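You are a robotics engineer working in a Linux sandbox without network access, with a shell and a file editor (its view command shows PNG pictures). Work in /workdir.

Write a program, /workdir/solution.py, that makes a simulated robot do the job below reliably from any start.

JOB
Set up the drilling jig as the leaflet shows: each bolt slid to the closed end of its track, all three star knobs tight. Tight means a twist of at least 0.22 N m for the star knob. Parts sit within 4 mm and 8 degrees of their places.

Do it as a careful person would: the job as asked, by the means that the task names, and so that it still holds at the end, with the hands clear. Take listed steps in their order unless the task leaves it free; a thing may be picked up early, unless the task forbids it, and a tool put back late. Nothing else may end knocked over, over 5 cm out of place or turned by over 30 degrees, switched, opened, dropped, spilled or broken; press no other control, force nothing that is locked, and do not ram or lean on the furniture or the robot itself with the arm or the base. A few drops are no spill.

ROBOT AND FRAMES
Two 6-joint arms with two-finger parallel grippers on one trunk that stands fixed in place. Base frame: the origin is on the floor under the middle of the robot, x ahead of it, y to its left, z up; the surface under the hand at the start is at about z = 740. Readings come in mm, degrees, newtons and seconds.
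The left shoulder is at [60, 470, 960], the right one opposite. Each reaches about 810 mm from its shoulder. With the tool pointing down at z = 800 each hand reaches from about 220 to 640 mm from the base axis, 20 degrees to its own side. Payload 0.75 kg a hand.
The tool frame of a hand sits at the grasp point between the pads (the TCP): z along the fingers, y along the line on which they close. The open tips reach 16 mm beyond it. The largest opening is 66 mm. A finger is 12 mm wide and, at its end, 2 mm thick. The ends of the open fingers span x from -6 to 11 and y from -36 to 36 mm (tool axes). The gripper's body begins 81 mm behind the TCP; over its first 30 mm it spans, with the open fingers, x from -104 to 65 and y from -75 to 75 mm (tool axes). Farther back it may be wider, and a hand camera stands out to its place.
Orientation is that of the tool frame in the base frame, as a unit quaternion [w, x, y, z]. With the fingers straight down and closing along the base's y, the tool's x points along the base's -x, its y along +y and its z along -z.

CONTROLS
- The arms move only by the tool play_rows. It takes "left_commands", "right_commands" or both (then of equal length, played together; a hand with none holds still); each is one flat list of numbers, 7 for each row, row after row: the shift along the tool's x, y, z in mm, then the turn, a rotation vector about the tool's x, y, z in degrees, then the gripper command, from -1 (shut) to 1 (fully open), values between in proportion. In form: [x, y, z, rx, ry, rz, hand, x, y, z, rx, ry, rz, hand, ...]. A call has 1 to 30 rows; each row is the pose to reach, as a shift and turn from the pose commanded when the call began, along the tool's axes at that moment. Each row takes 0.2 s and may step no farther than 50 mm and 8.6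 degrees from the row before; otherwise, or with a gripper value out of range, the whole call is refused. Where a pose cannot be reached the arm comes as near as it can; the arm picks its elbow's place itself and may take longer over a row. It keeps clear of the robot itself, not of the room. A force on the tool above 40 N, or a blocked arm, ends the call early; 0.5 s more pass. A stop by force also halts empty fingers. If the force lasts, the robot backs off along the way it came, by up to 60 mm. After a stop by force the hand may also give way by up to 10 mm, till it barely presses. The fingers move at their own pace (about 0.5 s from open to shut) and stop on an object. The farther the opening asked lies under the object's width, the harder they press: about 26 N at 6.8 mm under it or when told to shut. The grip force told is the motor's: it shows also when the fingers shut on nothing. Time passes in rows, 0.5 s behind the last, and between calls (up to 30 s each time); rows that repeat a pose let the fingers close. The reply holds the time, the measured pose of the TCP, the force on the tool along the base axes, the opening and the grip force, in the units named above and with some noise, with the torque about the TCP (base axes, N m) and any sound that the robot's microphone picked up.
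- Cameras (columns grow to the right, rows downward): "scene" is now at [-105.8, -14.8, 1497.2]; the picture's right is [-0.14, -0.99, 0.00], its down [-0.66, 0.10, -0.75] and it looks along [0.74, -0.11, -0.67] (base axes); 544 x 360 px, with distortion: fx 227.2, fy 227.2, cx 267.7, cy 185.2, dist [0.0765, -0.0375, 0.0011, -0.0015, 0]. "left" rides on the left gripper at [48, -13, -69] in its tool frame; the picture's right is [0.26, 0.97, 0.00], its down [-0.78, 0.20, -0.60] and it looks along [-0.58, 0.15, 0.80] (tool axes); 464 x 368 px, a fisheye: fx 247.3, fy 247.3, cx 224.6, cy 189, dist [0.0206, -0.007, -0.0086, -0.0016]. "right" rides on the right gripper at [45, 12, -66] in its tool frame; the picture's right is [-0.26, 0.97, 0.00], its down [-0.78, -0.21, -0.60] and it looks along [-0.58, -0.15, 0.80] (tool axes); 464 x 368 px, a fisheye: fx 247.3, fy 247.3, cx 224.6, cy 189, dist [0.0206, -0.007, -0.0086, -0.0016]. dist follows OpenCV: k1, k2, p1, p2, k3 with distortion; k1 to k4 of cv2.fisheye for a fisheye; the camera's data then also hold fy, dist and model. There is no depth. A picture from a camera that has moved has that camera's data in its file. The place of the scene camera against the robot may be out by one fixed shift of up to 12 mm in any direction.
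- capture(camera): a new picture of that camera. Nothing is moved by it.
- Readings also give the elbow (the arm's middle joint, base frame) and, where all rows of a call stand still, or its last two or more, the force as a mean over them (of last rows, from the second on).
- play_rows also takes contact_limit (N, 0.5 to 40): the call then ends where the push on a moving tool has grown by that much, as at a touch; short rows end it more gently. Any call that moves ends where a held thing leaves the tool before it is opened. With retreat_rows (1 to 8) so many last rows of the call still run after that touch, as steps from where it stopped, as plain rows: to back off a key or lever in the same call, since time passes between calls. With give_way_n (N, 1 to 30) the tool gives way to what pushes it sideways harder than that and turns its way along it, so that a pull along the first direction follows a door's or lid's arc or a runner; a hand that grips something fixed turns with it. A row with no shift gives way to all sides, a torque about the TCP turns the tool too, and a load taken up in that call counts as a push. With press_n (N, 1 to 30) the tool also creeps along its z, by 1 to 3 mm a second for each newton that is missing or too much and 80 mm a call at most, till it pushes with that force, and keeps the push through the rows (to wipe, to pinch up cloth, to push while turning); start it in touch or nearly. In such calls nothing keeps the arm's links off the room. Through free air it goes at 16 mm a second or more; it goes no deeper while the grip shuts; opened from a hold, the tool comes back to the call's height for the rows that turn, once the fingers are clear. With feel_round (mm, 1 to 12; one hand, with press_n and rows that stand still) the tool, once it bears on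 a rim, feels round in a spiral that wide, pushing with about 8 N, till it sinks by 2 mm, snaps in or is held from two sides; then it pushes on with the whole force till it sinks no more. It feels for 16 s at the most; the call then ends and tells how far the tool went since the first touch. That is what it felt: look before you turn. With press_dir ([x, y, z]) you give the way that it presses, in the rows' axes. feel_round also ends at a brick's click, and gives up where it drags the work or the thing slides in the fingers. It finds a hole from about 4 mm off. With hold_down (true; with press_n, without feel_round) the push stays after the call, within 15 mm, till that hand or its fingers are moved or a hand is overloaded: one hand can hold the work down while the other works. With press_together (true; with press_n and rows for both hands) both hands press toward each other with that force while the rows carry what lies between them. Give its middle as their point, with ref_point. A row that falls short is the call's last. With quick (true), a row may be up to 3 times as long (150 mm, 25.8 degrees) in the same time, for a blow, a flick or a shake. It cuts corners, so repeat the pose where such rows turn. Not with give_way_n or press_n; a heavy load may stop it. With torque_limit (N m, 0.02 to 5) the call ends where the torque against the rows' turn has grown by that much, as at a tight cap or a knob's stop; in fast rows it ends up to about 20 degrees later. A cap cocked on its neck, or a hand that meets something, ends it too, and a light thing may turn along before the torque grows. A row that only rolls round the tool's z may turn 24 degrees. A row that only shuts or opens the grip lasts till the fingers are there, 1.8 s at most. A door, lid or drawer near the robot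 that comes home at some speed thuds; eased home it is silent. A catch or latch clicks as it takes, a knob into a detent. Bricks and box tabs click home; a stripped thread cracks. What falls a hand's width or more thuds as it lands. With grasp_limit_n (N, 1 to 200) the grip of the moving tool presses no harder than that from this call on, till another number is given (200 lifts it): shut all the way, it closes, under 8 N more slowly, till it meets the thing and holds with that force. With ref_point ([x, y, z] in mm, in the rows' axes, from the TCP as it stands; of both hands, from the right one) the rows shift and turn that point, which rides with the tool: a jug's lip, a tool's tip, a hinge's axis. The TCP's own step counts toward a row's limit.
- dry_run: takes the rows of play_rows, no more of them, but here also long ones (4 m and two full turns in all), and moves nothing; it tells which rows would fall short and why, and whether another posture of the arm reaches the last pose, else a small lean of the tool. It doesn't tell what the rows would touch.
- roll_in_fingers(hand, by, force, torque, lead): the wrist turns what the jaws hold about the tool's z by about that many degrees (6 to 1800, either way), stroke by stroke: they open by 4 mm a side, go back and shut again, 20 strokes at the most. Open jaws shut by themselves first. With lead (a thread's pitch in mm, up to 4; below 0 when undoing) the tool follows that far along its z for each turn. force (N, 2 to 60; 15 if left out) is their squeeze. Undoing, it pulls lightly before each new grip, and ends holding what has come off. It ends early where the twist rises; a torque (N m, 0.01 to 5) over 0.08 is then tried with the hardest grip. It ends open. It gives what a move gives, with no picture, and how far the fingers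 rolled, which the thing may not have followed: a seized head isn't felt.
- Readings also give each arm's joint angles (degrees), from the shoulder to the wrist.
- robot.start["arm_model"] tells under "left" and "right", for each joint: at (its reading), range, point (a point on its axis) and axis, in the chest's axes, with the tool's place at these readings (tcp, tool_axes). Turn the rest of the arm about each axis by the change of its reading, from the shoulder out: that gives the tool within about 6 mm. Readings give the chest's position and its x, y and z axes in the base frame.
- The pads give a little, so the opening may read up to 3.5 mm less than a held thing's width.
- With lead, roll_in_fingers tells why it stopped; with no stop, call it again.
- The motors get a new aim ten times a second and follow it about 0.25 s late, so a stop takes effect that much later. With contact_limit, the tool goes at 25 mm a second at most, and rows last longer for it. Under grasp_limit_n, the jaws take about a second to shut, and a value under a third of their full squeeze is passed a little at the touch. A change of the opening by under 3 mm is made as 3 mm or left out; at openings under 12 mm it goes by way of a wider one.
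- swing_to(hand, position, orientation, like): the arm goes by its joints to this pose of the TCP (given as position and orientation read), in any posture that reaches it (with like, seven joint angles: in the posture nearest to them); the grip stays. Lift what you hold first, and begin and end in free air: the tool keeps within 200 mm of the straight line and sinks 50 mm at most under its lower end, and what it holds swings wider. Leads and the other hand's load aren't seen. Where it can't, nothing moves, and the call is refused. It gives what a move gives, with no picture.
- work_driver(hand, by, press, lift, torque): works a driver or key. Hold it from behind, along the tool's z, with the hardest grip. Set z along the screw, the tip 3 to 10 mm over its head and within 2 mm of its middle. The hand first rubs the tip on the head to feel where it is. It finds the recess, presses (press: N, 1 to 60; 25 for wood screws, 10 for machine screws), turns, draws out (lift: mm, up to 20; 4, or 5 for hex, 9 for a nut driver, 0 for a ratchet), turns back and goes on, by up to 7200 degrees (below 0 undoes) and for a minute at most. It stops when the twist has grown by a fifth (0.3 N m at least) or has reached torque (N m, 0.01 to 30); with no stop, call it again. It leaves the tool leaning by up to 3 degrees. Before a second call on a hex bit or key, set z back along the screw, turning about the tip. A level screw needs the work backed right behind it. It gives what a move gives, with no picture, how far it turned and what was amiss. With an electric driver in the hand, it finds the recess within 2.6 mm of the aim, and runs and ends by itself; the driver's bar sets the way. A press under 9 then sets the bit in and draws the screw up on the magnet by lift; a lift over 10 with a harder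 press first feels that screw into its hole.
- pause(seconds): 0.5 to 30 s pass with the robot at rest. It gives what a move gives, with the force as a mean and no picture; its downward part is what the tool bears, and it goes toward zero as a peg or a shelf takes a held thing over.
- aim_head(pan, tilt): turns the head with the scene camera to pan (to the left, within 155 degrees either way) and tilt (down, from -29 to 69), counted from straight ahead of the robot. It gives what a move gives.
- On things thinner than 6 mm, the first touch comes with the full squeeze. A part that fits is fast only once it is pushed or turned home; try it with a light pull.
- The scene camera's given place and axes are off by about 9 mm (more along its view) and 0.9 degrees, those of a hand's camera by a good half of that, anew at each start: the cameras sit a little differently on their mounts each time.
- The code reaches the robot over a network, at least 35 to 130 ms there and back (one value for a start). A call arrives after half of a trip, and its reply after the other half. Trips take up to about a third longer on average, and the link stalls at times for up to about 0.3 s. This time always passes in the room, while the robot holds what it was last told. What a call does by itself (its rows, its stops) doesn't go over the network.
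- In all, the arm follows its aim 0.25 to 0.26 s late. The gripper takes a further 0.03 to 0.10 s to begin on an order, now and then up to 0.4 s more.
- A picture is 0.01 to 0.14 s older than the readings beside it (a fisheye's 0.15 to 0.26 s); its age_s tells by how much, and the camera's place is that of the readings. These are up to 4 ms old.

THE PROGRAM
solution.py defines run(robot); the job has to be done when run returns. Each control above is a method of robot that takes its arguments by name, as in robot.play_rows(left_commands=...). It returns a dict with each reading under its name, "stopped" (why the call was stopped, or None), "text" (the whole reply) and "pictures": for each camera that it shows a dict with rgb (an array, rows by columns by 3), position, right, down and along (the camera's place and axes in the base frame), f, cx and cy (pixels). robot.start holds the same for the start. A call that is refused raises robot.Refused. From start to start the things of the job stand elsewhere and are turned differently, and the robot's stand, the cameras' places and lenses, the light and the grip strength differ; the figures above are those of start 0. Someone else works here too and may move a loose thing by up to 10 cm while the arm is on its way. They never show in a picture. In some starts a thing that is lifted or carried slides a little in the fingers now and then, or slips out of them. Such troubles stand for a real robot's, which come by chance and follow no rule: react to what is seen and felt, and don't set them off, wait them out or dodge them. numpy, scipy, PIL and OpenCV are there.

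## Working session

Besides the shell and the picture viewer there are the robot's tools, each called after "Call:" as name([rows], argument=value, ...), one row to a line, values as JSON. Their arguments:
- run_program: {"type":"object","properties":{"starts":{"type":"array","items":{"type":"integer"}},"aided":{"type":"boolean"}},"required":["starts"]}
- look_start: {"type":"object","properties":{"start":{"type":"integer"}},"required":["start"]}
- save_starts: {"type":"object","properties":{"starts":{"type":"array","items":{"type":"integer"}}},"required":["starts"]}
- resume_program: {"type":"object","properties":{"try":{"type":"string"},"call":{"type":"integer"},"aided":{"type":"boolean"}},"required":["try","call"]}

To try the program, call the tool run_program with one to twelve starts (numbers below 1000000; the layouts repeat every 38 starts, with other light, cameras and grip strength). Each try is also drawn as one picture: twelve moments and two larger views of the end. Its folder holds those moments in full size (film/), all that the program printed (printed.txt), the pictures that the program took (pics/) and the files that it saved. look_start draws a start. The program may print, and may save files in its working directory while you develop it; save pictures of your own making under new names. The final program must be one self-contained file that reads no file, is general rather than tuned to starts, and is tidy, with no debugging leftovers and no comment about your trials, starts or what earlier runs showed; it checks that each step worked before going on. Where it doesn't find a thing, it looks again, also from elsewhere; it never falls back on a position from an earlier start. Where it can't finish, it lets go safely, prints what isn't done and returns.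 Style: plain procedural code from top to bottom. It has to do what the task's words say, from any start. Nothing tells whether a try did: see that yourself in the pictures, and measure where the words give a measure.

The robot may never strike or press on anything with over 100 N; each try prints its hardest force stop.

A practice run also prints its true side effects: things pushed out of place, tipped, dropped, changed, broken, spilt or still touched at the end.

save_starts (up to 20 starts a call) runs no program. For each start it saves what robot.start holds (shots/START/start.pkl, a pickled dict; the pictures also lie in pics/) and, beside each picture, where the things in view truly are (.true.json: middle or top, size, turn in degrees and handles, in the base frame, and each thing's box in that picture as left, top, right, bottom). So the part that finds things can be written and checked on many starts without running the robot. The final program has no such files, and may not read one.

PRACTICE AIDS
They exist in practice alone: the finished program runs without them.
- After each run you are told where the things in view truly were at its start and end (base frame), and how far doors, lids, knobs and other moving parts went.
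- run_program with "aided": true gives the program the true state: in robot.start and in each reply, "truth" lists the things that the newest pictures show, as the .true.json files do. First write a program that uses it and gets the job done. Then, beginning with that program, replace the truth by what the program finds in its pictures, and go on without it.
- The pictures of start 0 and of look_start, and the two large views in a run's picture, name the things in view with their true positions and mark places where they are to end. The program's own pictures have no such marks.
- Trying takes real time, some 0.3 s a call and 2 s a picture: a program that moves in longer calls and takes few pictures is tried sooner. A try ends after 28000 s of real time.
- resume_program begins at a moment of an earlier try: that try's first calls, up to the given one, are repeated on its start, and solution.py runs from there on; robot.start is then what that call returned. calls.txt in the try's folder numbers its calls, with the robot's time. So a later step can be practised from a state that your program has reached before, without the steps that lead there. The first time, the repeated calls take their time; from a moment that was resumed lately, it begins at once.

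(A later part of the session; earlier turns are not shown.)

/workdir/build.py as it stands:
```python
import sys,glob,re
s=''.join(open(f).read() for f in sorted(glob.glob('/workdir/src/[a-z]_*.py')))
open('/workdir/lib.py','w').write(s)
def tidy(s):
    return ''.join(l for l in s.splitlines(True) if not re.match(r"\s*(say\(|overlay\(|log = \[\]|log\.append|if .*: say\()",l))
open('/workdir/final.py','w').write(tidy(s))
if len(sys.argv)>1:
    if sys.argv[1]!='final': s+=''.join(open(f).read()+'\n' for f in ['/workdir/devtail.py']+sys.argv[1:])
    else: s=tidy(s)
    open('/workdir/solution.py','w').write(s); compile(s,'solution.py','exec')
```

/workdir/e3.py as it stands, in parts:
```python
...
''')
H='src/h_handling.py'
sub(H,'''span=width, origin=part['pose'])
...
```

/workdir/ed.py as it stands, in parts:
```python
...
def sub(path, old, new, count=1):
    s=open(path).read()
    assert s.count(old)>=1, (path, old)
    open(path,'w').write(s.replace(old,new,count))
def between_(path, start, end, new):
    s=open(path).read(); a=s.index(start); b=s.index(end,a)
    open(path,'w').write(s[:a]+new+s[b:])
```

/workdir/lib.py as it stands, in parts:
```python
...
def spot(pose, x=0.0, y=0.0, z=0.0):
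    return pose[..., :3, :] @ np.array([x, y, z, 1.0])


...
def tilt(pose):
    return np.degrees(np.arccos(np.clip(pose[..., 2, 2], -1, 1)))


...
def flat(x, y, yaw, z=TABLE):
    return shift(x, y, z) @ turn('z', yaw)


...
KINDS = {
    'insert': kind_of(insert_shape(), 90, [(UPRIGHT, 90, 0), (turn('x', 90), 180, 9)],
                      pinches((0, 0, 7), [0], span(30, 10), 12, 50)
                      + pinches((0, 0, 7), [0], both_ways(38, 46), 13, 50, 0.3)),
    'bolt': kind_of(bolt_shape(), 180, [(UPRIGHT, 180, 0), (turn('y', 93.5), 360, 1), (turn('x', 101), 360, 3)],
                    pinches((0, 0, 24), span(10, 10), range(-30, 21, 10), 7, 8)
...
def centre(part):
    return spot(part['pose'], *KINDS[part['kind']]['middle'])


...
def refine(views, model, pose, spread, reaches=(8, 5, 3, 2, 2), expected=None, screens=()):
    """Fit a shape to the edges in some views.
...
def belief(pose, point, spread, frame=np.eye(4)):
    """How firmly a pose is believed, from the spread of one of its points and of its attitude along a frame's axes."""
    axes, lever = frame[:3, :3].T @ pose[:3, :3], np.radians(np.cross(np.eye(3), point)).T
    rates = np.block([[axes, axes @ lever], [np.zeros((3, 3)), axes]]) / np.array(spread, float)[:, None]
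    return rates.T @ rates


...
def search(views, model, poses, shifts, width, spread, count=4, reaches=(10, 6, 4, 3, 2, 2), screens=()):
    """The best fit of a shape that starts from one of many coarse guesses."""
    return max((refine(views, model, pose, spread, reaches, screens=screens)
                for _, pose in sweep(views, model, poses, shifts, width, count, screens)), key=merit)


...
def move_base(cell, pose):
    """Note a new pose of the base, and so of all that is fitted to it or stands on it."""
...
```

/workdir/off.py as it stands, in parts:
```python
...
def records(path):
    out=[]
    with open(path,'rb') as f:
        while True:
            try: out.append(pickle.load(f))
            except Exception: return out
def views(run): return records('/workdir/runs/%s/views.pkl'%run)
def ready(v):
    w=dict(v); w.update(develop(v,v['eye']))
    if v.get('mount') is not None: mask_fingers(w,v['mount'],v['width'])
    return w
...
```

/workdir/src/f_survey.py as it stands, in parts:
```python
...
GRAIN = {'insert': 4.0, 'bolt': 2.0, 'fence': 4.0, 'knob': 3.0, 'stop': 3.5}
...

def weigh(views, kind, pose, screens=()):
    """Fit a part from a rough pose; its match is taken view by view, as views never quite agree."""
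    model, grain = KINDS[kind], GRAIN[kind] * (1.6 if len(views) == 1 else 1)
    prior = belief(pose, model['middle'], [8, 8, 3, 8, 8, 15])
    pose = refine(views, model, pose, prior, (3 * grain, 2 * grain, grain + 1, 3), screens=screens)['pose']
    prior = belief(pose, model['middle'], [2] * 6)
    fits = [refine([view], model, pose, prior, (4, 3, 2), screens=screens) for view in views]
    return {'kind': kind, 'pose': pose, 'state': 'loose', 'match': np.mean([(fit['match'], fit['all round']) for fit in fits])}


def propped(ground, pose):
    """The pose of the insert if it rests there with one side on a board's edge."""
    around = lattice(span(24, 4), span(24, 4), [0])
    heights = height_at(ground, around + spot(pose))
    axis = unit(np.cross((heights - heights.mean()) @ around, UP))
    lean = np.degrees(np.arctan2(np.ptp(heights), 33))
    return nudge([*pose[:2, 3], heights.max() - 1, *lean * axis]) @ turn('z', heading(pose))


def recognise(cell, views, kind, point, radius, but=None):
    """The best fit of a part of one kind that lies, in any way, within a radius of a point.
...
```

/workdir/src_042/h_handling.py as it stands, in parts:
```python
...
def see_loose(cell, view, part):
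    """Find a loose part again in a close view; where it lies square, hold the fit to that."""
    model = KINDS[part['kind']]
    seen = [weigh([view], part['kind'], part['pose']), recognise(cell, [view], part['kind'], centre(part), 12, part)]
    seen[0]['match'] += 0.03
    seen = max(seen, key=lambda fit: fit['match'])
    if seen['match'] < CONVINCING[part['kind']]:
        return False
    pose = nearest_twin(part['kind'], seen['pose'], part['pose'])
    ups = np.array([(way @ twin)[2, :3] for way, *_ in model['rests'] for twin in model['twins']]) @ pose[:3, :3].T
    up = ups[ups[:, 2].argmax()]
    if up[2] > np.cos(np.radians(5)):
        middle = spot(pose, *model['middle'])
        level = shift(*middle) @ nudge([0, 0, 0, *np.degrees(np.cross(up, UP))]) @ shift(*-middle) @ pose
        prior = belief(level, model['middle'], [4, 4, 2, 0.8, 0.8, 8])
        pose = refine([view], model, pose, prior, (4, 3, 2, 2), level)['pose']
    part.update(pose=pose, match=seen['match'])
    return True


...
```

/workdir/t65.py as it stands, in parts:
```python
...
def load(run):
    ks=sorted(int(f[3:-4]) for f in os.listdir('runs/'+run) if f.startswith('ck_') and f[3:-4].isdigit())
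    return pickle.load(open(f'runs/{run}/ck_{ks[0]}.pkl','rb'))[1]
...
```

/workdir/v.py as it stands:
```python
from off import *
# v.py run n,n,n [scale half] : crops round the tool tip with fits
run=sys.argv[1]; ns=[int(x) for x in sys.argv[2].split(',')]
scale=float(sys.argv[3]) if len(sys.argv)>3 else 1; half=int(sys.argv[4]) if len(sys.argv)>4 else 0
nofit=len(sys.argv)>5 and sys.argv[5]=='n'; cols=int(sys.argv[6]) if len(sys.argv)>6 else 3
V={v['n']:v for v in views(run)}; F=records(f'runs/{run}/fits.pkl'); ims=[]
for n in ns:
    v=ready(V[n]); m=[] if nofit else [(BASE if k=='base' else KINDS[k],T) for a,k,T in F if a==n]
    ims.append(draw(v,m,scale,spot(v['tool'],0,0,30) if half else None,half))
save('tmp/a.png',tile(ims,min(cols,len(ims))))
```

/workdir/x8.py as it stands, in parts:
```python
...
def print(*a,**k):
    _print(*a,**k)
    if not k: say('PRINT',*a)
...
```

View /workdir/tmp/a.png

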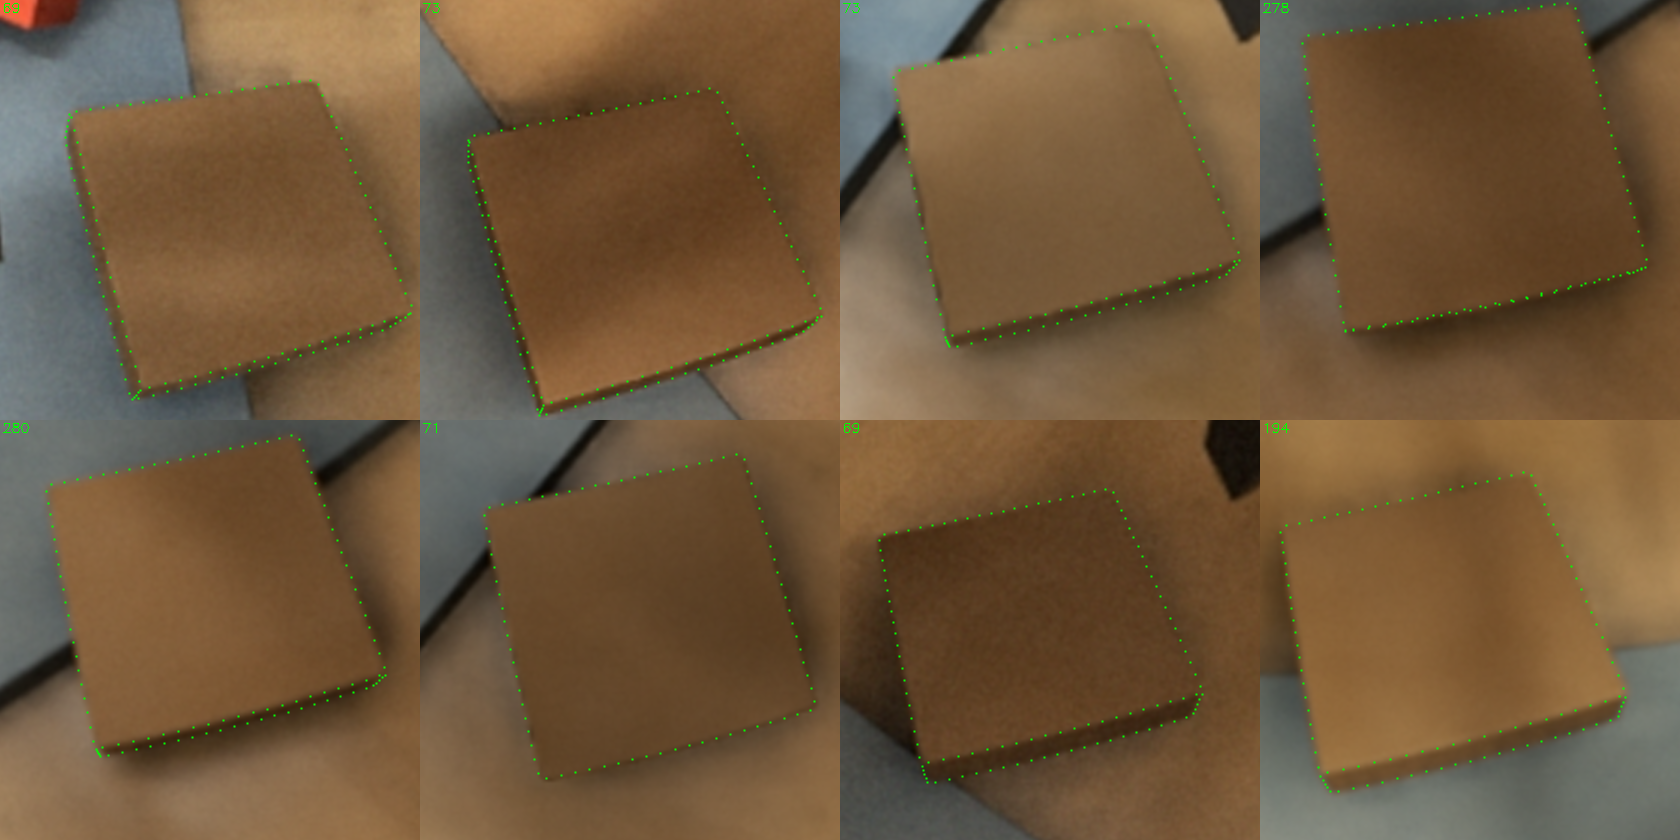

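```bash
cd /workdir; python - <<'E'
from ed import *
between_('src/f_survey.py','def weigh(','def propped','''def weigh(views, kind, pose, roughness=1.6):
    """Fit a part from a rough pose; its match is taken view by view, as views never quite agree."""
    model, grain = KINDS[kind], GRAIN[kind] * (roughness if len(views) == 1 else 1)
    prior = belief(pose, model['middle'], [8, 8, 3, 8, 8, 15])
    pose = refine(views, model, pose, prior, (3 * grain, 2 * grain, grain + 1, 3))['pose']
    prior = belief(pose, model['middle'], [2] * 6)
    fits = [refine([view], model, pose, prior, (4, 3, 2)) for view in views]
    return {'kind': kind, 'pose': pose, 'state': 'loose', 'match': np.mean([(fit['match'], fit['all round']) for fit in fits])}


''')
sub('src/h_handling.py','''    seen = [weigh([view], part['kind'], part['pose']), recognise(cell, [view], part['kind'], centre(part), 12, part)]
    seen[0]['match'] += 0.03
    seen = max(seen, key=lambda fit: fit['match'])
''','''    seen = max((weigh([view], part['kind'], part['pose'], roughness) for roughness in (1.6, 0.5)), key=lambda fit: fit['match'])
    seen['match'] += 0.03
    seen = max(seen, recognise(cell, [view], part['kind'], centre(part), 12, part), key=lambda fit: fit['match'])
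''')
E
python build.py; python t65.py | grep "survey\|close"; grep -n "" runs/042_start92/notes.txt | awk -F'[][ ]' '$2>=120 && $2<=260' | cut -c1-260
```

```text
042_start87 19 survey [-4.9 -4.9 -1. ] 18.0 0.51
   close [-3.8 -4.3 -1. ] 18.0 0.53
042_start86 15 survey [-5.9  2.  -0.1] 15.0 0.55
   close [-5.6  2.5 -0.7] 14.0 0.58
042_start82 8 survey [ 6.7  2.3 -2.4] 6.0 0.37
   close [6.4 1.8 0.3] 6.0 0.53
042_start85 13 survey [ 4.7  6.5 -0.5] 13.0 0.41
   close [ 5.7  7.3 -1.7] 14.0 0.7
042_start85 13 survey [ 4.7  6.5 -0.5] 13.0 0.41
   close [ 5.   6.7 -0.9] 13.0 0.74
041_start93 8 survey [ 4.2 -1.7 -1.5] 6.0 0.5
   close [ 3.6 -1.2  0.1] 11.0 0.65
040_start55 8 survey [ 3.8  0.8 -0.5] 7.0 0.45
   close [ 3.9  1.  -1.9] 7.0 0.51
037_start25 16 survey [ 3.9 -3.9 -1.2] 14.0 0.53
   close [ 4.7 -2.  -0.2] 13.0 0.52
51:[126 247s]  took True w 6.1
52:[126 247s] checkpoint 126 cpu 28
53:[128 253s]  load bolt w 6.1 moved [ 1.2 -0.   0.6 -0.2  2.6 -0.3] m 0.63
54:[128 253s]  base [-0.1  0.6 -0.1  0.1  0.1 -0.1] 0.93 [9.4 9.1]
55:[135 259s]  base [-0.   0.1  0.2  0.2  0.1  0. ] 0.89 [9.  9.1]
56:[135 259s]  stood [-1.2  1.  -0.  -0.   0.1 -2.3] 0.65 w 44.1
57:[140 264s]  base [ 0.1  0.2 -0.2  0.2  0.1  0. ] 0.87 [9.3 7.8]
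58:[140 264s]  stood [-0.1  0.8 -0.   0.   0.   1. ] 0.59 w 6.1
59:[140 264s]  yerr -2.13 tilt 0 at [ 3.1  0.1 16.9] lean 0.09 elbow 100.09 head -172.89
60:[146 270s]  base [-0.2 -0.3  0.1  0.1  0.1 -0. ] 0.88 [8.8 8.1]
61:[162 290s]  FEED 0.4/6.4(0.6,6.1) 0.5/1.7(0.2,7.2) 1.3/0.8(0.9,7.2) 2.4/0.3(0.9,7.2) 3.7/-1.2(0.1,7.2) 6.6/-1.6(0.6,7.2) 8.7/-1.5(0.3,7.2) 10.7/-1.3(0.6,7.2) 13.1/-1.1(0.0,7.2)
62:[163 290s]  base [ 0.5 -0.1  0.1  0.1  0.1  0. ] 0.89 [8.7 8.7]
63:[163 290s]  NOSE [-0.1 13.9 -1.  -0.4]
64:[165 294s]  FOLLOW 13.9/-1.0(-0.6,7.2) 19.6/-0.5(-0.1,7.2) 26.9/-0.6(-0.1,7.2)
65:[166 294s]  base [-0.2  0.4  0.2  0.1  0.1  0.2] 0.87 [8.7 8.5]
66:[166 294s]  NOSE [-0.6 27.3 -0.2 -0.2]
67:[168 298s] push 0 0.01 2.0
68:[170 300s]  base [-0.2 -0.2  0.2  0.2  0.1 -0.2] 0.87 [8.5 8.6]
69:[170 300s]  in track [  -0.  -156.5   -0.    -0.5   -0.    -0. ] 0.19
70:[170 300s]  in track [  -0.  -170.1   -0.     1.2   -0.     0. ] 0.36
71:[172 304s]  base [ 1.  -0.6  0.7  0.1  0.2  0.1] 0.86 [7.9 9.1]
72:[172 304s]  in track [  -0.  -160.1   -0.     0.9   -0.    -0. ] 0.32
73:[174 307s]  base [-1.1  0.5  0.1  0.2  0.2 -0. ] 0.86 [8.3 8.8]
74:[183 320s]  base [ 0.5  0.3 -0.4 -0.   0.2 -0.1] 0.85 [8.4 8.4]
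75:[189 327s]  base [-0.3  4.9 -0.7  0.1  0.2 -1.6] 0.86 [8.6 8.5]
76:[189 327s]  in track [-0.  -0.6 -0.  -0.2 -0.   0. ] 0.07
77:[189 327s]  in track [  0.  -13.2  -0.    0.1   0.   -0. ] 0.08
78:[191 330s]  base [ 1.  -1.4  0.4 -0.   0.1  0.1] 0.84 [8.  8.8]
79:[191 330s]  in track [ 0.   2.7  0.1 -0.7  0.   0. ] 0.25
80:[191 330s]    true insert [ 20 -42  20] -90 0; bolt [-119   64   30] -77 90;
81:[191 330s] place cost 6.97 staying 7.51
82:[191 330s] checkpoint 191 cpu 34
83:[191 330s] STEP the second bolt
84:[191 330s] take bolt left cost 4.4 grip 7 lean 18.92 to (array([425., -50., 766.]), 0)
85:[193 338s]  loose bolt True [414.2 306.3 768.5] moved [ 1.8 -2.  -0.6 -0.   1.  -0.6] m 0.47 tilt 0.09
86:[197 343s]  took True w 6.1
87:[199 349s]  load bolt w 6.1 moved [ 0.8 -0.1 -0.3 -0.3 -0.8  0.1] m 0.7
88:[202 354s] take bolt right cost 0.0 grip 9 lean 0.0 to None
89:[205 366s]  loose bolt True [430.2 -56.2 784.9] moved [-3.5 -0.7 -1.1 -0.1 -0.1  0.7] m 0.6 tilt 0.17
90:[211 373s]  took True w 6.1
91:[211 373s] checkpoint 211 cpu 35
92:[213 376s]  load bolt w 6.1 moved [ 1.6  0.   1.2  0.  -0.8 -1. ] m 0.55
93:[213 376s]  base [ 1.9  1.8 -0.4  0.4 -0.5 -0.2] 0.72 [9.2 7.2]
94:[220 382s]  base [-0.3 -0.1 -0.8  0.2 -0.5  0. ] 0.85 [9.1 8.6]
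95:[220 382s]  stood [ 1.4 -0.1  0.   0.1 -0.1 -1. ] 0.7 w 44.1
96:[225 386s]  base [-0.1 -0.1 -1.   0.1 -0.3  0. ] 0.68 [8.9 7.2]
97:[225 386s]  stood [ 0.   0.4 -0.   0.  -0.   0.6] 0.47 w 6.1
98:[225 386s]  yerr -0.24 tilt 0 at [ 3.2 -0.  17.4] lean 0.76 elbow 94.33 head -1.18
99:[231 392s]  base [ 0.1 -0.4 -0.7  0.3 -0.5  0.1] 0.74 [8.8 7. ]
100:[245 409s]  FEED -0.7/2.1(0.9,6.1) 1.3/1.9(0.6,6.8) 3.0/1.6(0.7,6.8) 4.9/0.0(0.0,6.8) 7.3/0.0(0.3,6.8) 9.9/0.1(-0.0,6.8) 11.6/0.0(0.4,6.8)
101:[246 409s]  base [-0.6 -0.4 -0.3  0.3 -0.5  0.3] 0.8 [8.6 7.7]
102:[246 409s]  NOSE [ 1.4 11.3 -0.2 -0.6]
103:[250 416s]  FOLLOW 11.3/-0.2(0.2,6.8) 14.6/0.2(0.9,7.2) 18.3/0.9(1.4,7.2) 24.2/0.7(1.0,6.8) 26.2/1.0(0.9,7.2)
104:[251 416s]  base [ 0.3  1.  -0.1  0.5 -0.5 -0.2] 0.79 [8.4 7.9]
105:[251 416s]  NOSE [ 1.1 25.8  0.7 -0.2]
106:[253 419s] push 1 0.08 12.16
107:[255 421s]  base [ 0.9 -0.3 -1.   0.3 -0.6 -0.1] 0.87 [8.6 8.8]
108:[255 421s]  in track [  -0.  -153.     0.    -0.7   -0.     0. ] 0.74
```

```bash
cd /workdir; python v.py 042_start92 166,170,172,174,183,189,191 1.0 0 y 4; python - <<'E'
from off import *
for v in views('042_start92'):
    if 160<v['n']<195:
        b=[t for t in v['truth'] if t['name']=='jig base'][0]; B=flat(*b['centre'][:2],b['yaw'])
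        print(v['n'],[(spot(inv(B),*t['centre']).round(),t['tilt']) for t in v['truth'] if t['name']=='track bolt'], spot(inv(B)@v['tool'],0,0,16))
E
```

```text
163 [(array([-293.,   52.,   29.]), 0), (array([-105.,  -99.,   44.]), 22), (array([-255.,  240.,   29.]), 0)] [-94.8 -95.4  32.3]
166 [(array([-293.,   52.,   29.]), 0), (array([-105.,  -86.,   45.]), 26), (array([-255.,  240.,   29.]), 0)] [-95.2 -81.8  33.3]
170 [(array([-293.,   52.,   29.]), 0), (array([-116.,  -85.,   30.]), 90), (array([-255.,  240.,   29.]), 0)] [-93.8 -77.5  70.1]
172 [(array([-293.,   52.,   29.]), 0), (array([-116.,  -85.,   30.]), 90), (array([-255.,  240.,   29.]), 0)] [ -74.8 -102.6  102.7]
174 [(array([-293.,   52.,   29.]), 0), (array([-116.,  -85.,   30.]), 90), (array([-255.,  240.,   29.]), 0)] [-94.  -84.8  72.1]
183 [(array([-293.,   52.,   29.]), 0), (array([-117.,   63.,   30.]), 88), (array([-255.,  240.,   29.]), 0)] [-92.2  78.7  30.6]
189 [(array([-295.,   38.,   29.]), 0), (array([-119.,   64.,   30.]), 90), (array([-264.,  227.,   29.]), 0)] [-96.7  68.   71.4]
191 [(array([-295.,   38.,   29.]), 0), (array([-119.,   64.,   30.]), 90), (array([-264.,  227.,   29.]), 0)] [-84.1  34.9  96.7]
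193 [(array([-295.,   38.,   29.]), 0), (array([-119.,   64.,   30.]), 90), (array([-264.,  227.,   29.]), 0)] [-299.3   45.8   74.3]
```

View /workdir/tmp/a.png

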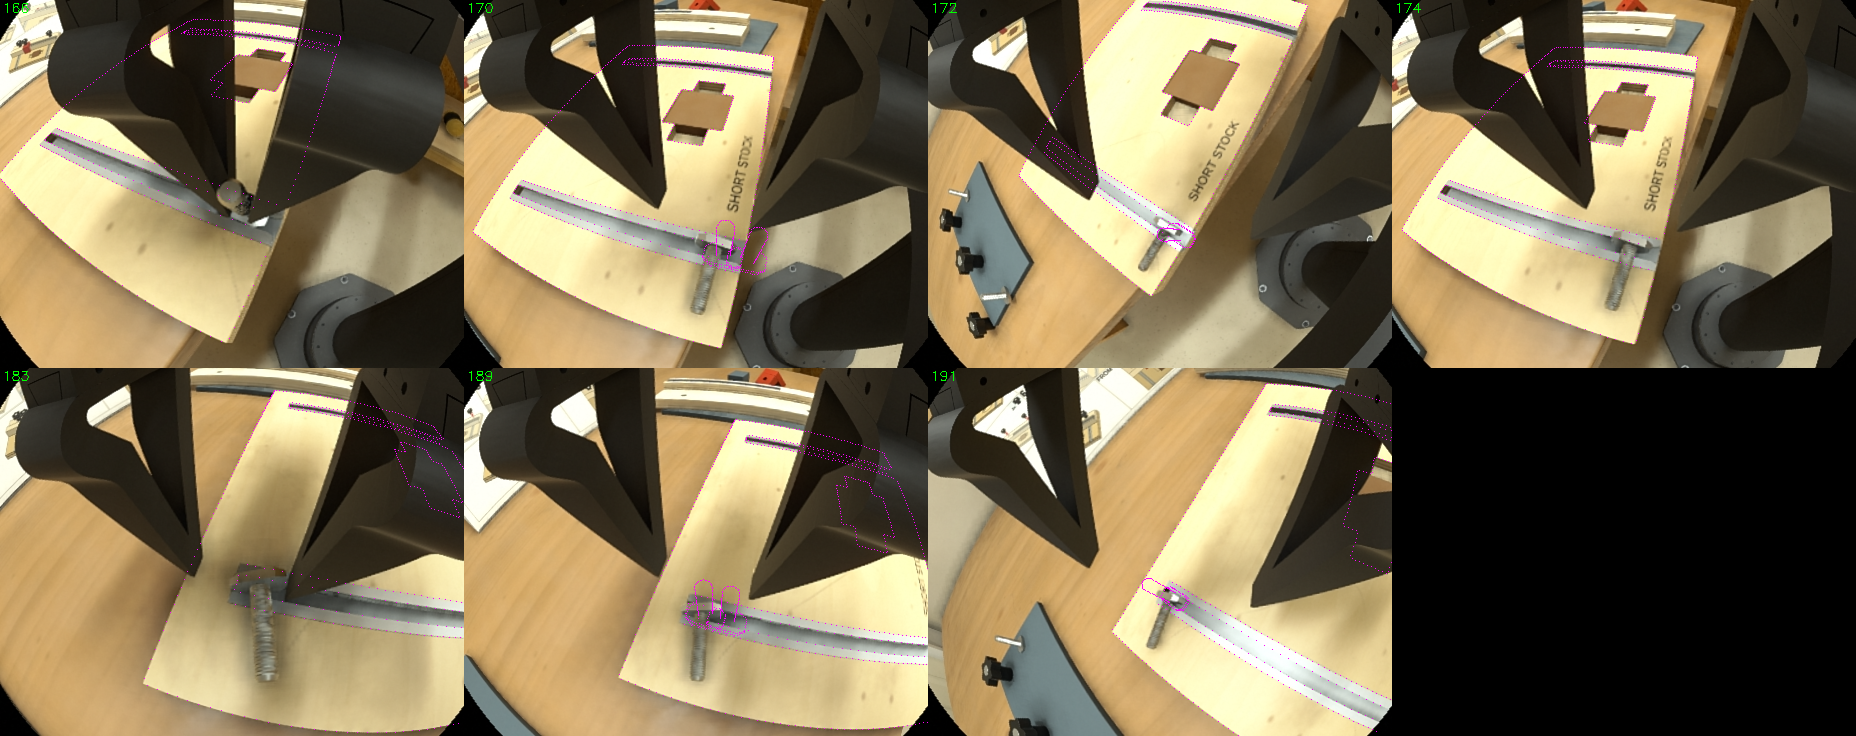

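```bash
cd /workdir; cat > t66.py <<'E'
from off import *
import os,re
for run in sys.argv[1:]:
    L=open(f'runs/{run}/notes.txt').read().splitlines()
    ns={}
    for l in L:
        m=re.match(r'\[(\d+) \d+s\]  in track \[(.*)\] (\S+)',l)
        if m: ns.setdefault(int(m[1]),[]).append(float(m[3]))
    ks=sorted(int(f[3:-4]) for f in os.listdir('runs/'+run) if f.startswith('ck_') and f[3:-4].isdigit())
    V={v['n']:v for v in views(run)}; F=records(f'runs/{run}/fits.pkl')
    for n,ms in ns.items():
        if ms[0]>0.45 or n not in V: continue
        cell=pickle.load(open(f'runs/{run}/ck_{max(k for k in ks if k<=n)}.pkl','rb'))[1]
        move_base(cell,[T for a,k,T in F if a==n and k=='base'][-1]); T=[T for a,k,T in F if a==n and k=='bolt'][0]
        v=ready(V[n]); r=recognise(cell,[v],'bolt',spot(T,z=15),26)
        tr=min([t for t in v['truth'] if t['name']=='track bolt'],key=lambda t:norm(t['centre']-spot(T)),default=None)
        print(run,n,ms,'| any m%.2f t%.0f'%(r['match'],tilt(r['pose'])),(centre(r)-spot(T)).round(),'| true',tr and (tr['tilt'],(tr['centre']-spot(T)).round()),flush=True)
E
(python t66.py $(ls runs | grep ^042) 040_start28 040_start29 040_start30 040_start31 040_start32 040_start33 > tmp/o1 2>&1 &  python t66.py $(ls runs | grep ^041) 040_start34 040_start35 040_start36 040_start37 040_start55 040_start61 > tmp/o2 2>&1; wait); cat tmp/o1 tmp/o2 | cut -c1-150
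```

```text
042_start102 595 [0.44] | any m0.78 t102 [-8. 25. 16.] | true (0, array([-5.,  2., 20.]))
042_start82 568 [0.39] | any m0.31 t92 [ -4. -18.  11.] | true (1, array([-2., -1., 19.]))
042_start82 583 [0.35] | any m0.34 t102 [-1. 11. 16.] | true (1, array([-4.,  2., 21.]))
042_start84 181 [0.4] | any m0.36 t102 [-10.   8.  14.] | true (0, array([ 2.,  7., 20.]))
042_start84 657 [0.27] | any m0.36 t101 [-13.  -8.  15.] | true (0, array([ 4., 10., 19.]))
042_start85 373 [0.42] | any m0.32 t2 [-1.  3. 26.] | true (0, array([ 2., -7., 19.]))
042_start85 448 [0.25] | any m0.27 t1 [ 1. -3. 27.] | true (0, array([-1., -6., 20.]))
042_start85 761 [0.24] | any m0.00 t2 [  1. -10.  27.] | true (0, array([-3., -7., 19.]))
042_start85 775 [0.27] | any m0.12 t1 [ 3. -4. 27.] | true (0, array([-2., -6., 19.]))
042_start86 165 [0.27] | any m0.29 t2 [ 2.  4. 27.] | true (0, array([ 4., -2., 19.]))
042_start86 231 [0.35] | any m0.25 t102 [-2. -8. 17.] | true (0, array([ 4., -6., 22.]))
042_start86 395 [0.38] | any m0.34 t101 [-6.  5. 15.] | true (0, array([ 5., -3., 20.]))
042_start86 407 [0.35] | any m0.33 t101 [-16.   2.  15.] | true (0, array([ 5., -3., 20.]))
042_start86 863 [0.13, 0.13] | any m0.18 t1 [-9.  1. 28.] | true (0, array([ 4., -6., 21.]))
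042_start91 178 [0.44] | any m0.36 t100 [ 1. 12. 16.] | true (0, array([-4.,  4., 21.]))
042_start91 241 [0.3] | any m0.36 t100 [-2. 10. 14.] | true (0, array([-3.,  3., 20.]))
042_start92 170 [0.19, 0.36] | any m0.40 t101 [10.  4. 14.] | true (90, array([-1., 18., 12.]))
042_start92 172 [0.32] | any m0.46 t99 [ 5. 17. 14.] | true (90, array([ 3., 20., 11.]))
042_start92 189 [0.07, 0.08] | any m0.30 t95 [-3. 14. 13.] | true (90, array([-8., 20., 12.]))
042_start92 191 [0.25] | any m0.44 t93 [-8. 17. 12.] | true (90, array([-10.,  21.,  11.]))
042_start92 270 [0.36] | any m0.40 t100 [-16.  -5.  14.] | true (0, array([-2.,  5., 21.]))
042_start92 387 [0.02, 0.07] | any m0.38 t107 [ 0. 19. 14.] | true (90, array([-3., 21., 12.]))
042_start92 389 [0.0, 0.34] | any m0.58 t92 [ 3. 19. 12.] | true (90, array([ 0., 22., 11.]))
042_start92 391 [0.0, 0.17] | any m0.00 t94 [ 8. 26. 13.] | true (90, array([-8., 20., 11.]))
042_start92 393 [0.0, 0.08] | any m0.00 t101 [-25.   0.  15.] | true (90, array([-9., 19., 12.]))
042_start92 481 [0.43] | any m0.38 t2 [-1.  3. 27.] | true (0, array([-3.,  2., 20.]))
042_start94 174 [0.29] | any m0.28 t91 [-16.   6.  11.] | true (0, array([ 2.,  1., 19.]))
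042_start94 245 [0.34] | any m0.36 t103 [-21.   4.  14.] | true (0, array([ 3.,  2., 19.]))
042_start94 602 [0.38] | any m0.33 t1 [-4.  0. 26.] | true (1, array([ 4., -1., 20.]))
042_start95 213 [0.27] | any m0.26 t1 [-1. -4. 27.] | true (0, array([ 2., -4., 20.]))
042_start95 511 [0.42] | any m0.30 t2 [-1.  1. 21.] | true (0, array([ 0., -3., 14.]))
042_start95 526 [0.39] | any m0.24 t4 [-1.  0. 23.] | true (0, array([ 1., -3., 15.]))
042_start95 988 [0.35] | any m0.31 t100 [ -6. -18.  11.] | true (1, array([ 3., -3., 16.]))
042_start95 1003 [0.28] | any m0.24 t2 [-2. -0. 22.] | true (1, array([-1., -0., 14.]))
042_start96 188 [0.37] | any m0.27 t91 [-3. 18. 12.] | true (0, array([-3.,  1., 20.]))
042_start96 203 [0.33] | any m0.29 t2 [-4.  5. 27.] | true (0, array([-3.,  7., 20.]))
042_start96 215 [0.38] | any m0.26 t2 [-4. -2. 27.] | true (0, array([-3.,  2., 20.]))
042_start96 275 [0.43] | any m0.29 t101 [ 2.  8. 15.] | true (1, array([-7.,  0., 20.]))
042_start96 342 [0.45] | any m0.25 t2 [-1. -4. 27.] | true (0, array([-3., -1., 20.]))
042_start96 345 [0.36] | any m0.27 t101 [18. -0. 16.] | true (0, array([-3., -1., 21.]))
042_start96 358 [0.35] | any m0.28 t2 [-1.  4. 27.] | true (0, array([-5., -0., 20.]))
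042_start96 706 [0.37] | any m0.33 t94 [ 18. -15. -19.] | true (0, array([-2.,  3., 20.]))
042_start96 721 [0.29] | any m0.29 t98 [-2. 19. 16.] | true (0, array([-3.,  2., 21.]))
042_start98 412 [0.32] | any m0.29 t4 [-6.  1. 27.] | true (0, array([-1.,  4., 20.]))
042_start98 427 [0.41] | any m0.34 t3 [-2. -2. 28.] | true (0, array([ 1.,  5., 21.]))
040_start28 176 [0.38] | any m0.34 t97 [-1. 19. 15.] | true (0, array([ 2.,  7., 20.]))
040_start28 191 [0.37] | any m0.25 t1 [-3.  0. 27.] | true (0, array([-1.,  8., 20.]))
040_start28 249 [0.34] | any m0.28 t100 [ 2.  7. 15.] | true (0, array([-1.,  7., 20.]))
040_start28 264 [0.39] | any m0.31 t100 [  0. -11.  15.] | true (0, array([-6.,  9., 20.]))
040_start28 320 [0.38] | any m0.28 t100 [  0. -20.  14.] | true (0, array([-2.,  7., 20.]))
040_start28 789 [0.28] | any m0.26 t1 [ 3. 10. 29.] | true (0, array([-1.,  8., 21.]))
040_start28 804 [0.4] | any m0.33 t100 [10.  4. 16.] | true (0, array([ 1.,  5., 21.]))
040_start29 187 [0.42] | any m0.36 t1 [ 0.  4. 27.] | true (0, array([ 6., -4., 20.]))
040_start29 241 [0.42] | any m0.28 t99 [19. -5. 17.] | true (0, array([ 9., -2., 21.]))
040_start29 258 [0.3] | any m0.24 t100 [-13.  10.  16.] | true (0, array([ 8., -5., 20.]))
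040_start29 617 [0.27] | any m0.23 t94 [-16.  -6.  13.] | true (0, array([ 7., -2., 20.]))
040_start30 188 [0.33] | any m0.26 t3 [-1. -4. 27.] | true (0, array([ 4.,  1., 20.]))
040_start30 206 [0.34] | any m0.27 t95 [20.  2. 13.] | true (0, array([ 5.,  0., 20.]))
040_start31 230 [0.38] | any m0.36 t3 [-1. -4. 27.] | true (0, array([ 0.,  7., 21.]))
040_start31 566 [0.32] | any m0.00 t101 [-18. -18. -43.] | true (0, array([-1.,  5., 19.]))
040_start31 580 [0.31] | any m0.44 t94 [-11.  18.  12.] | true (0, array([-6.,  4., 19.]))
040_start32 255 [0.31] | any m0.38 t98 [-22.   2.  14.] | true (0, array([  7., -12.,  19.]))
040_start32 586 [0.35] | any m0.27 t89 [ -0. -15.  13.] | true (0, array([10., -9., 20.]))
040_start33 287 [0.42] | any m0.25 t3 [-2. -4. 28.] | true (0, array([ 7., -4., 21.]))
040_start33 700 [0.25] | any m0.32 t4 [-4.  2. 29.] | true (0, array([ 6.,  2., 21.]))
040_start33 717 [0.37] | any m0.31 t101 [-15. -10.  16.] | true (0, array([ 4., -6., 20.]))
041_start74 199 [0.37] | any m0.34 t91 [-19.   0.  10.] | true (0, array([-3.,  0., 19.]))
041_start74 268 [0.28] | any m0.35 t102 [-21.   4.  13.] | true (0, array([-3., -1., 19.]))
041_start76 169 [0.33] | any m0.46 t104 [-9. -5. 14.] | true (0, array([13.,  2., 19.]))
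041_start77 169 [0.43] | any m0.26 t4 [-1.  4. 27.] | true (0, array([-0., -1., 20.]))
041_start77 185 [0.32] | any m0.34 t102 [-9.  5. 14.] | true (0, array([-1., -2., 19.]))
041_start77 211 [0.26] | any m0.38 t101 [-14.   7.  13.] | true (0, array([-2., -2., 19.]))
041_start77 227 [0.27] | any m0.40 t105 [-14.   7.  14.] | true (0, array([-1., -2., 19.]))
041_start77 295 [0.31] | any m0.41 t102 [-16.   6.  14.] | true (0, array([-2.,  1., 18.]))
041_start78 194 [0.36] | any m0.33 t101 [-6. -3. 14.] | true (0, array([ 3., -1., 20.]))
041_start79 197 [0.39] | any m0.22 t93 [-17.   4.  12.] | true (0, array([-3., -1., 20.]))
041_start79 561 [0.25] | any m0.20 t100 [ -4. -13.  14.] | true (0, array([ 1., -2., 19.]))
041_start79 576 [0.28] | any m0.24 t100 [ 1. 19. 16.] | true (0, array([ 1.,  0., 21.]))
041_start80 771 [0.45] | any m0.17 t2 [-4. -5. 28.] | true (0, array([ 2., -4., 20.]))
041_start81 179 [0.43] | any m0.30 t4 [ 0.  6. 26.] | true (0, array([-7., -1., 19.]))
041_start81 195 [0.41] | any m0.35 t100 [-4.  9. 14.] | true (0, array([-8., -2., 19.]))
041_start81 244 [0.38] | any m0.25 t2 [-2. -2. 26.] | true (0, array([-6.,  1., 18.]))
041_start81 260 [0.35] | any m0.33 t103 [-7.  9. 13.] | true (0, array([-7.,  0., 18.]))
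041_start83 167 [0.45] | any m0.34 t6 [-1.  4. 28.] | true (0, array([-0.,  3., 20.]))
041_start83 183 [0.24] | any m0.33 t107 [-15.   8.  14.] | true (0, array([-1.,  6., 20.]))
041_start83 597 [0.45] | any m0.19 t0 [-3. -8. 27.] | true (0, array([ 3.,  4., 19.]))
041_start83 612 [0.4] | any m0.21 t93 [-24. -14. -19.] | true (0, array([ 0.,  6., 20.]))
041_start88 164 [0.3] | any m0.32 t2 [-1.  4. 27.] | true (0, array([-0.,  2., 20.]))
041_start88 574 [0.44] | any m0.25 t2 [ 3.  1. 28.] | true (0, array([-2.,  1., 20.]))
041_start89 195 [0.39] | any m0.25 t3 [-0. -4. 27.] | true (0, array([ 1.,  4., 20.]))
041_start89 261 [0.42] | any m0.38 t99 [-23.   3.  13.] | true (0, array([-1.,  3., 19.]))
041_start89 277 [0.42] | any m0.31 t102 [18.  1. 14.] | true (0, array([ 0.,  2., 20.]))
041_start90 179 [0.38] | any m0.36 t102 [-15.  -2.  15.] | true (0, array([-1., -0., 20.]))
041_start90 247 [0.44] | any m0.22 t96 [-18.  -1.  14.] | true (0, array([-0., -2., 21.]))
041_start93 179 [0.31] | any m0.32 t3 [-2. -2. 27.] | true (0, array([-7.,  2., 20.]))
041_start93 240 [0.45] | any m0.26 t1 [-3. -1. 26.] | true (0, array([-5.,  3., 19.]))
041_start93 692 [0.38] | any m0.26 t101 [-15. -13.  16.] | true (0, array([-6.,  2., 20.]))
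040_start34 172 [0.34] | any m0.36 t101 [-12.   7.  14.] | true (0, array([-3.,  2., 20.]))
040_start35 304 [0.32] | any m0.26 t0 [-3. -3. 27.] | true (1, array([-4., -2., 19.]))
040_start35 752 [0.43] | any m0.33 t99 [ 7. 20. 15.] | true (1, array([-4., -0., 20.]))
040_start35 806 [0.43] | any m0.33 t103 [ 2. 11. 16.] | true (1, array([-4., -0., 20.]))
040_start36 201 [0.3] | any m0.30 t96 [-1. 10. 13.] | true (0, array([-8., -1., 20.]))
040_start36 564 [0.34] | any m0.38 t94 [ 18. -17. -21.] | true (0, array([-5.,  2., 18.]))
040_start36 579 [0.38] | any m0.36 t99 [-2. 19. 14.] | true (0, array([-7.,  3., 19.]))
040_start37 158 [0.35] | any m0.25 t3 [-6.  3. 26.] | true (0, array([-7.,  1., 19.]))
040_start37 175 [0.35] | any m0.19 t4 [-0. -1. 26.] | true (0, array([-5.,  3., 19.]))
040_start37 634 [0.34] | any m0.10 t93 [-14.  16.  13.] | true (0, array([-4.,  1., 20.]))
040_start55 169 [0.44] | any m0.29 t3 [-3.  5. 27.] | true (0, array([-7.,  0., 19.]))
040_start55 184 [0.38] | any m0.36 t101 [-2.  8. 14.] | true (0, array([-7., -1., 19.]))
040_start55 232 [0.42] | any m0.26 t1 [-3. -1. 26.] | true (0, array([-5.,  1., 19.]))
040_start55 247 [0.31] | any m0.29 t1 [-3. -0. 26.] | true (0, array([-5.,  2., 19.]))
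040_start61 183 [0.29] | any m0.36 t0 [-2. -3. 28.] | true (0, array([10., -5., 20.]))
040_start61 227 [0.43] | any m0.31 t1 [-1.  2. 23.] | true (0, array([ 8.,  0., 17.]))
040_start61 242 [0.43] | any m0.34 t3 [ 0.  3. 25.] | true (0, array([10., -1., 18.]))
040_start61 329 [0.36] | any m0.29 t1 [-1. -3. 27.] | true (0, array([12., -2., 20.]))
040_start61 693 [0.17, 0.17] | any m0.46 t94 [-6. 20. 13.] | true (0, array([ 9., -4., 20.]))
```

```bash
cd /workdir; python - <<'E'
import re,glob,numpy as np
rows=[]
for f in sorted(glob.glob('runs/04[012]*/notes.txt')):
    L=open(f).read().splitlines(); fresh=False
    for k,l in enumerate(L):
        if 'yerr' in l: fresh=True; ye=l
        m=re.search(r'FEED (\S+)/(\S+)\(',l)
        if m and fresh:
            fresh=False; rows.append((float(m[2]),f[5:-10],l[:230]))
h=np.array([r[0] for r in rows]); print(len(h),np.percentile(h,[0,5,25,50,75,95,100]))
for r in sorted(rows)[-7:]: print(r[1],r[2])
E
python - <<'E'
import sys; sys.path.insert(0,'/workdir')
from off import *
R=records('/workdir/runs/042_start92/log.pkl')
for n,name,k,r in R:
    if 144<=n<=158: print(n,name,np.array(r['left_position']),np.array(r['left_ft_force']),r['left_width'],len(k.get('left_commands',[]))//7)
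E
python v.py 042_start92 140,146,163 3 70 y 3
```

```text
114 [-29.7    -0.205   1.825   2.5     3.      3.5    10.6  ]
041_start89 [251 441s]  FEED -1.3/3.5(0.5,6.3) 0.6/2.9(0.7,7.0) 3.0/2.6(0.1,7.0) 3.6/2.8(0.1,7.0) 4.9/2.2(1.2,7.2) 4.2/0.4(1.9,7.0) 5.2/-0.1(1.7,7.0) 7.3/0.1(1.0,7.0) 9.1/-0.0(0.7,7.0) 11.7/0.1(-0.7,7.0)
042_start82 [172 328s]  FEED -0.2/3.5(-1.2,6.2) 3.6/1.7(-1.6,7.0) 5.5/1.8(-0.2,7.0) 5.7/1.5(0.1,7.0) 6.2/1.3(-0.4,7.0) 6.2/1.2(0.0,7.0) 6.7/0.9(-0.9,7.0) 9.3/0.9(-0.6,7.0) 11.7/0.9(0.3,7.0)
042_start85 [424 763s]  FEED 0.8/3.5(-1.0,6.2) 2.2/1.3(0.4,7.0) 4.0/-0.6(0.6,7.0) 7.2/-0.5(-1.2,7.0) 10.8/-0.4(-0.2,7.0) 12.6/-0.2(0.4,7.0)
040_start61 [156 272s]  FEED 1.8/3.8(-1.6,6.4) 3.9/3.2(1.4,7.0) 4.6/2.8(0.2,7.5) 7.0/1.5(-2.1,7.3) 8.1/0.6(0.5,7.3) 11.3/1.0(-0.0,7.3) 7.2/-0.4(-3.3,7.3) 12.4/-0.2(-2.1,7.3)
041_start74 [257 464s]  FEED 0.7/3.8(-0.3,6.1) 3.5/2.8(1.2,7.2) 4.6/1.3(1.3,7.2) 4.6/1.1(0.1,7.2) 4.6/0.9(0.0,7.2) 8.1/-0.3(0.6,7.2) 10.6/-0.2(0.9,7.2) 12.6/-0.2(0.5,7.2)
042_start92 [162 290s]  FEED 0.4/6.4(0.6,6.1) 0.5/1.7(0.2,7.2) 1.3/0.8(0.9,7.2) 2.4/0.3(0.9,7.2) 3.7/-1.2(0.1,7.2) 6.6/-1.6(0.6,7.2) 8.7/-1.5(0.3,7.2) 10.7/-1.3(0.6,7.2) 13.1/-1.1(0.0,7.2)
042_start95 [388 624s]  FEED -2.0/10.6(2.5,6.2) 0.7/5.7(1.6,7.3) 2.2/4.8(1.6,7.0) 2.4/4.6(2.3,7.3) 2.4/4.2(1.6,7.3) 2.6/4.0(0.5,7.3) 2.8/3.8(2.0,7.3) 3.5/4.0(1.6,7.3) 3.6/4.1(1.8,7.3) 3.9/4.1(1.3,7.3) 3.9/3.9(1.0,7.3) 4.3/4.0(0.9,7.3) 4.5/4.0
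144 play_rows [275.   92.5 800.5] [ 0.7 -1.6  3.3] 6.1 4
145 play_rows [274.5  92.6 800.1] [ 0.4 -1.3  2.2] 6.1 1Traceback (most recent call last):
  File "<stdin>", line 5, in <module>
KeyError: 'left_position'
```

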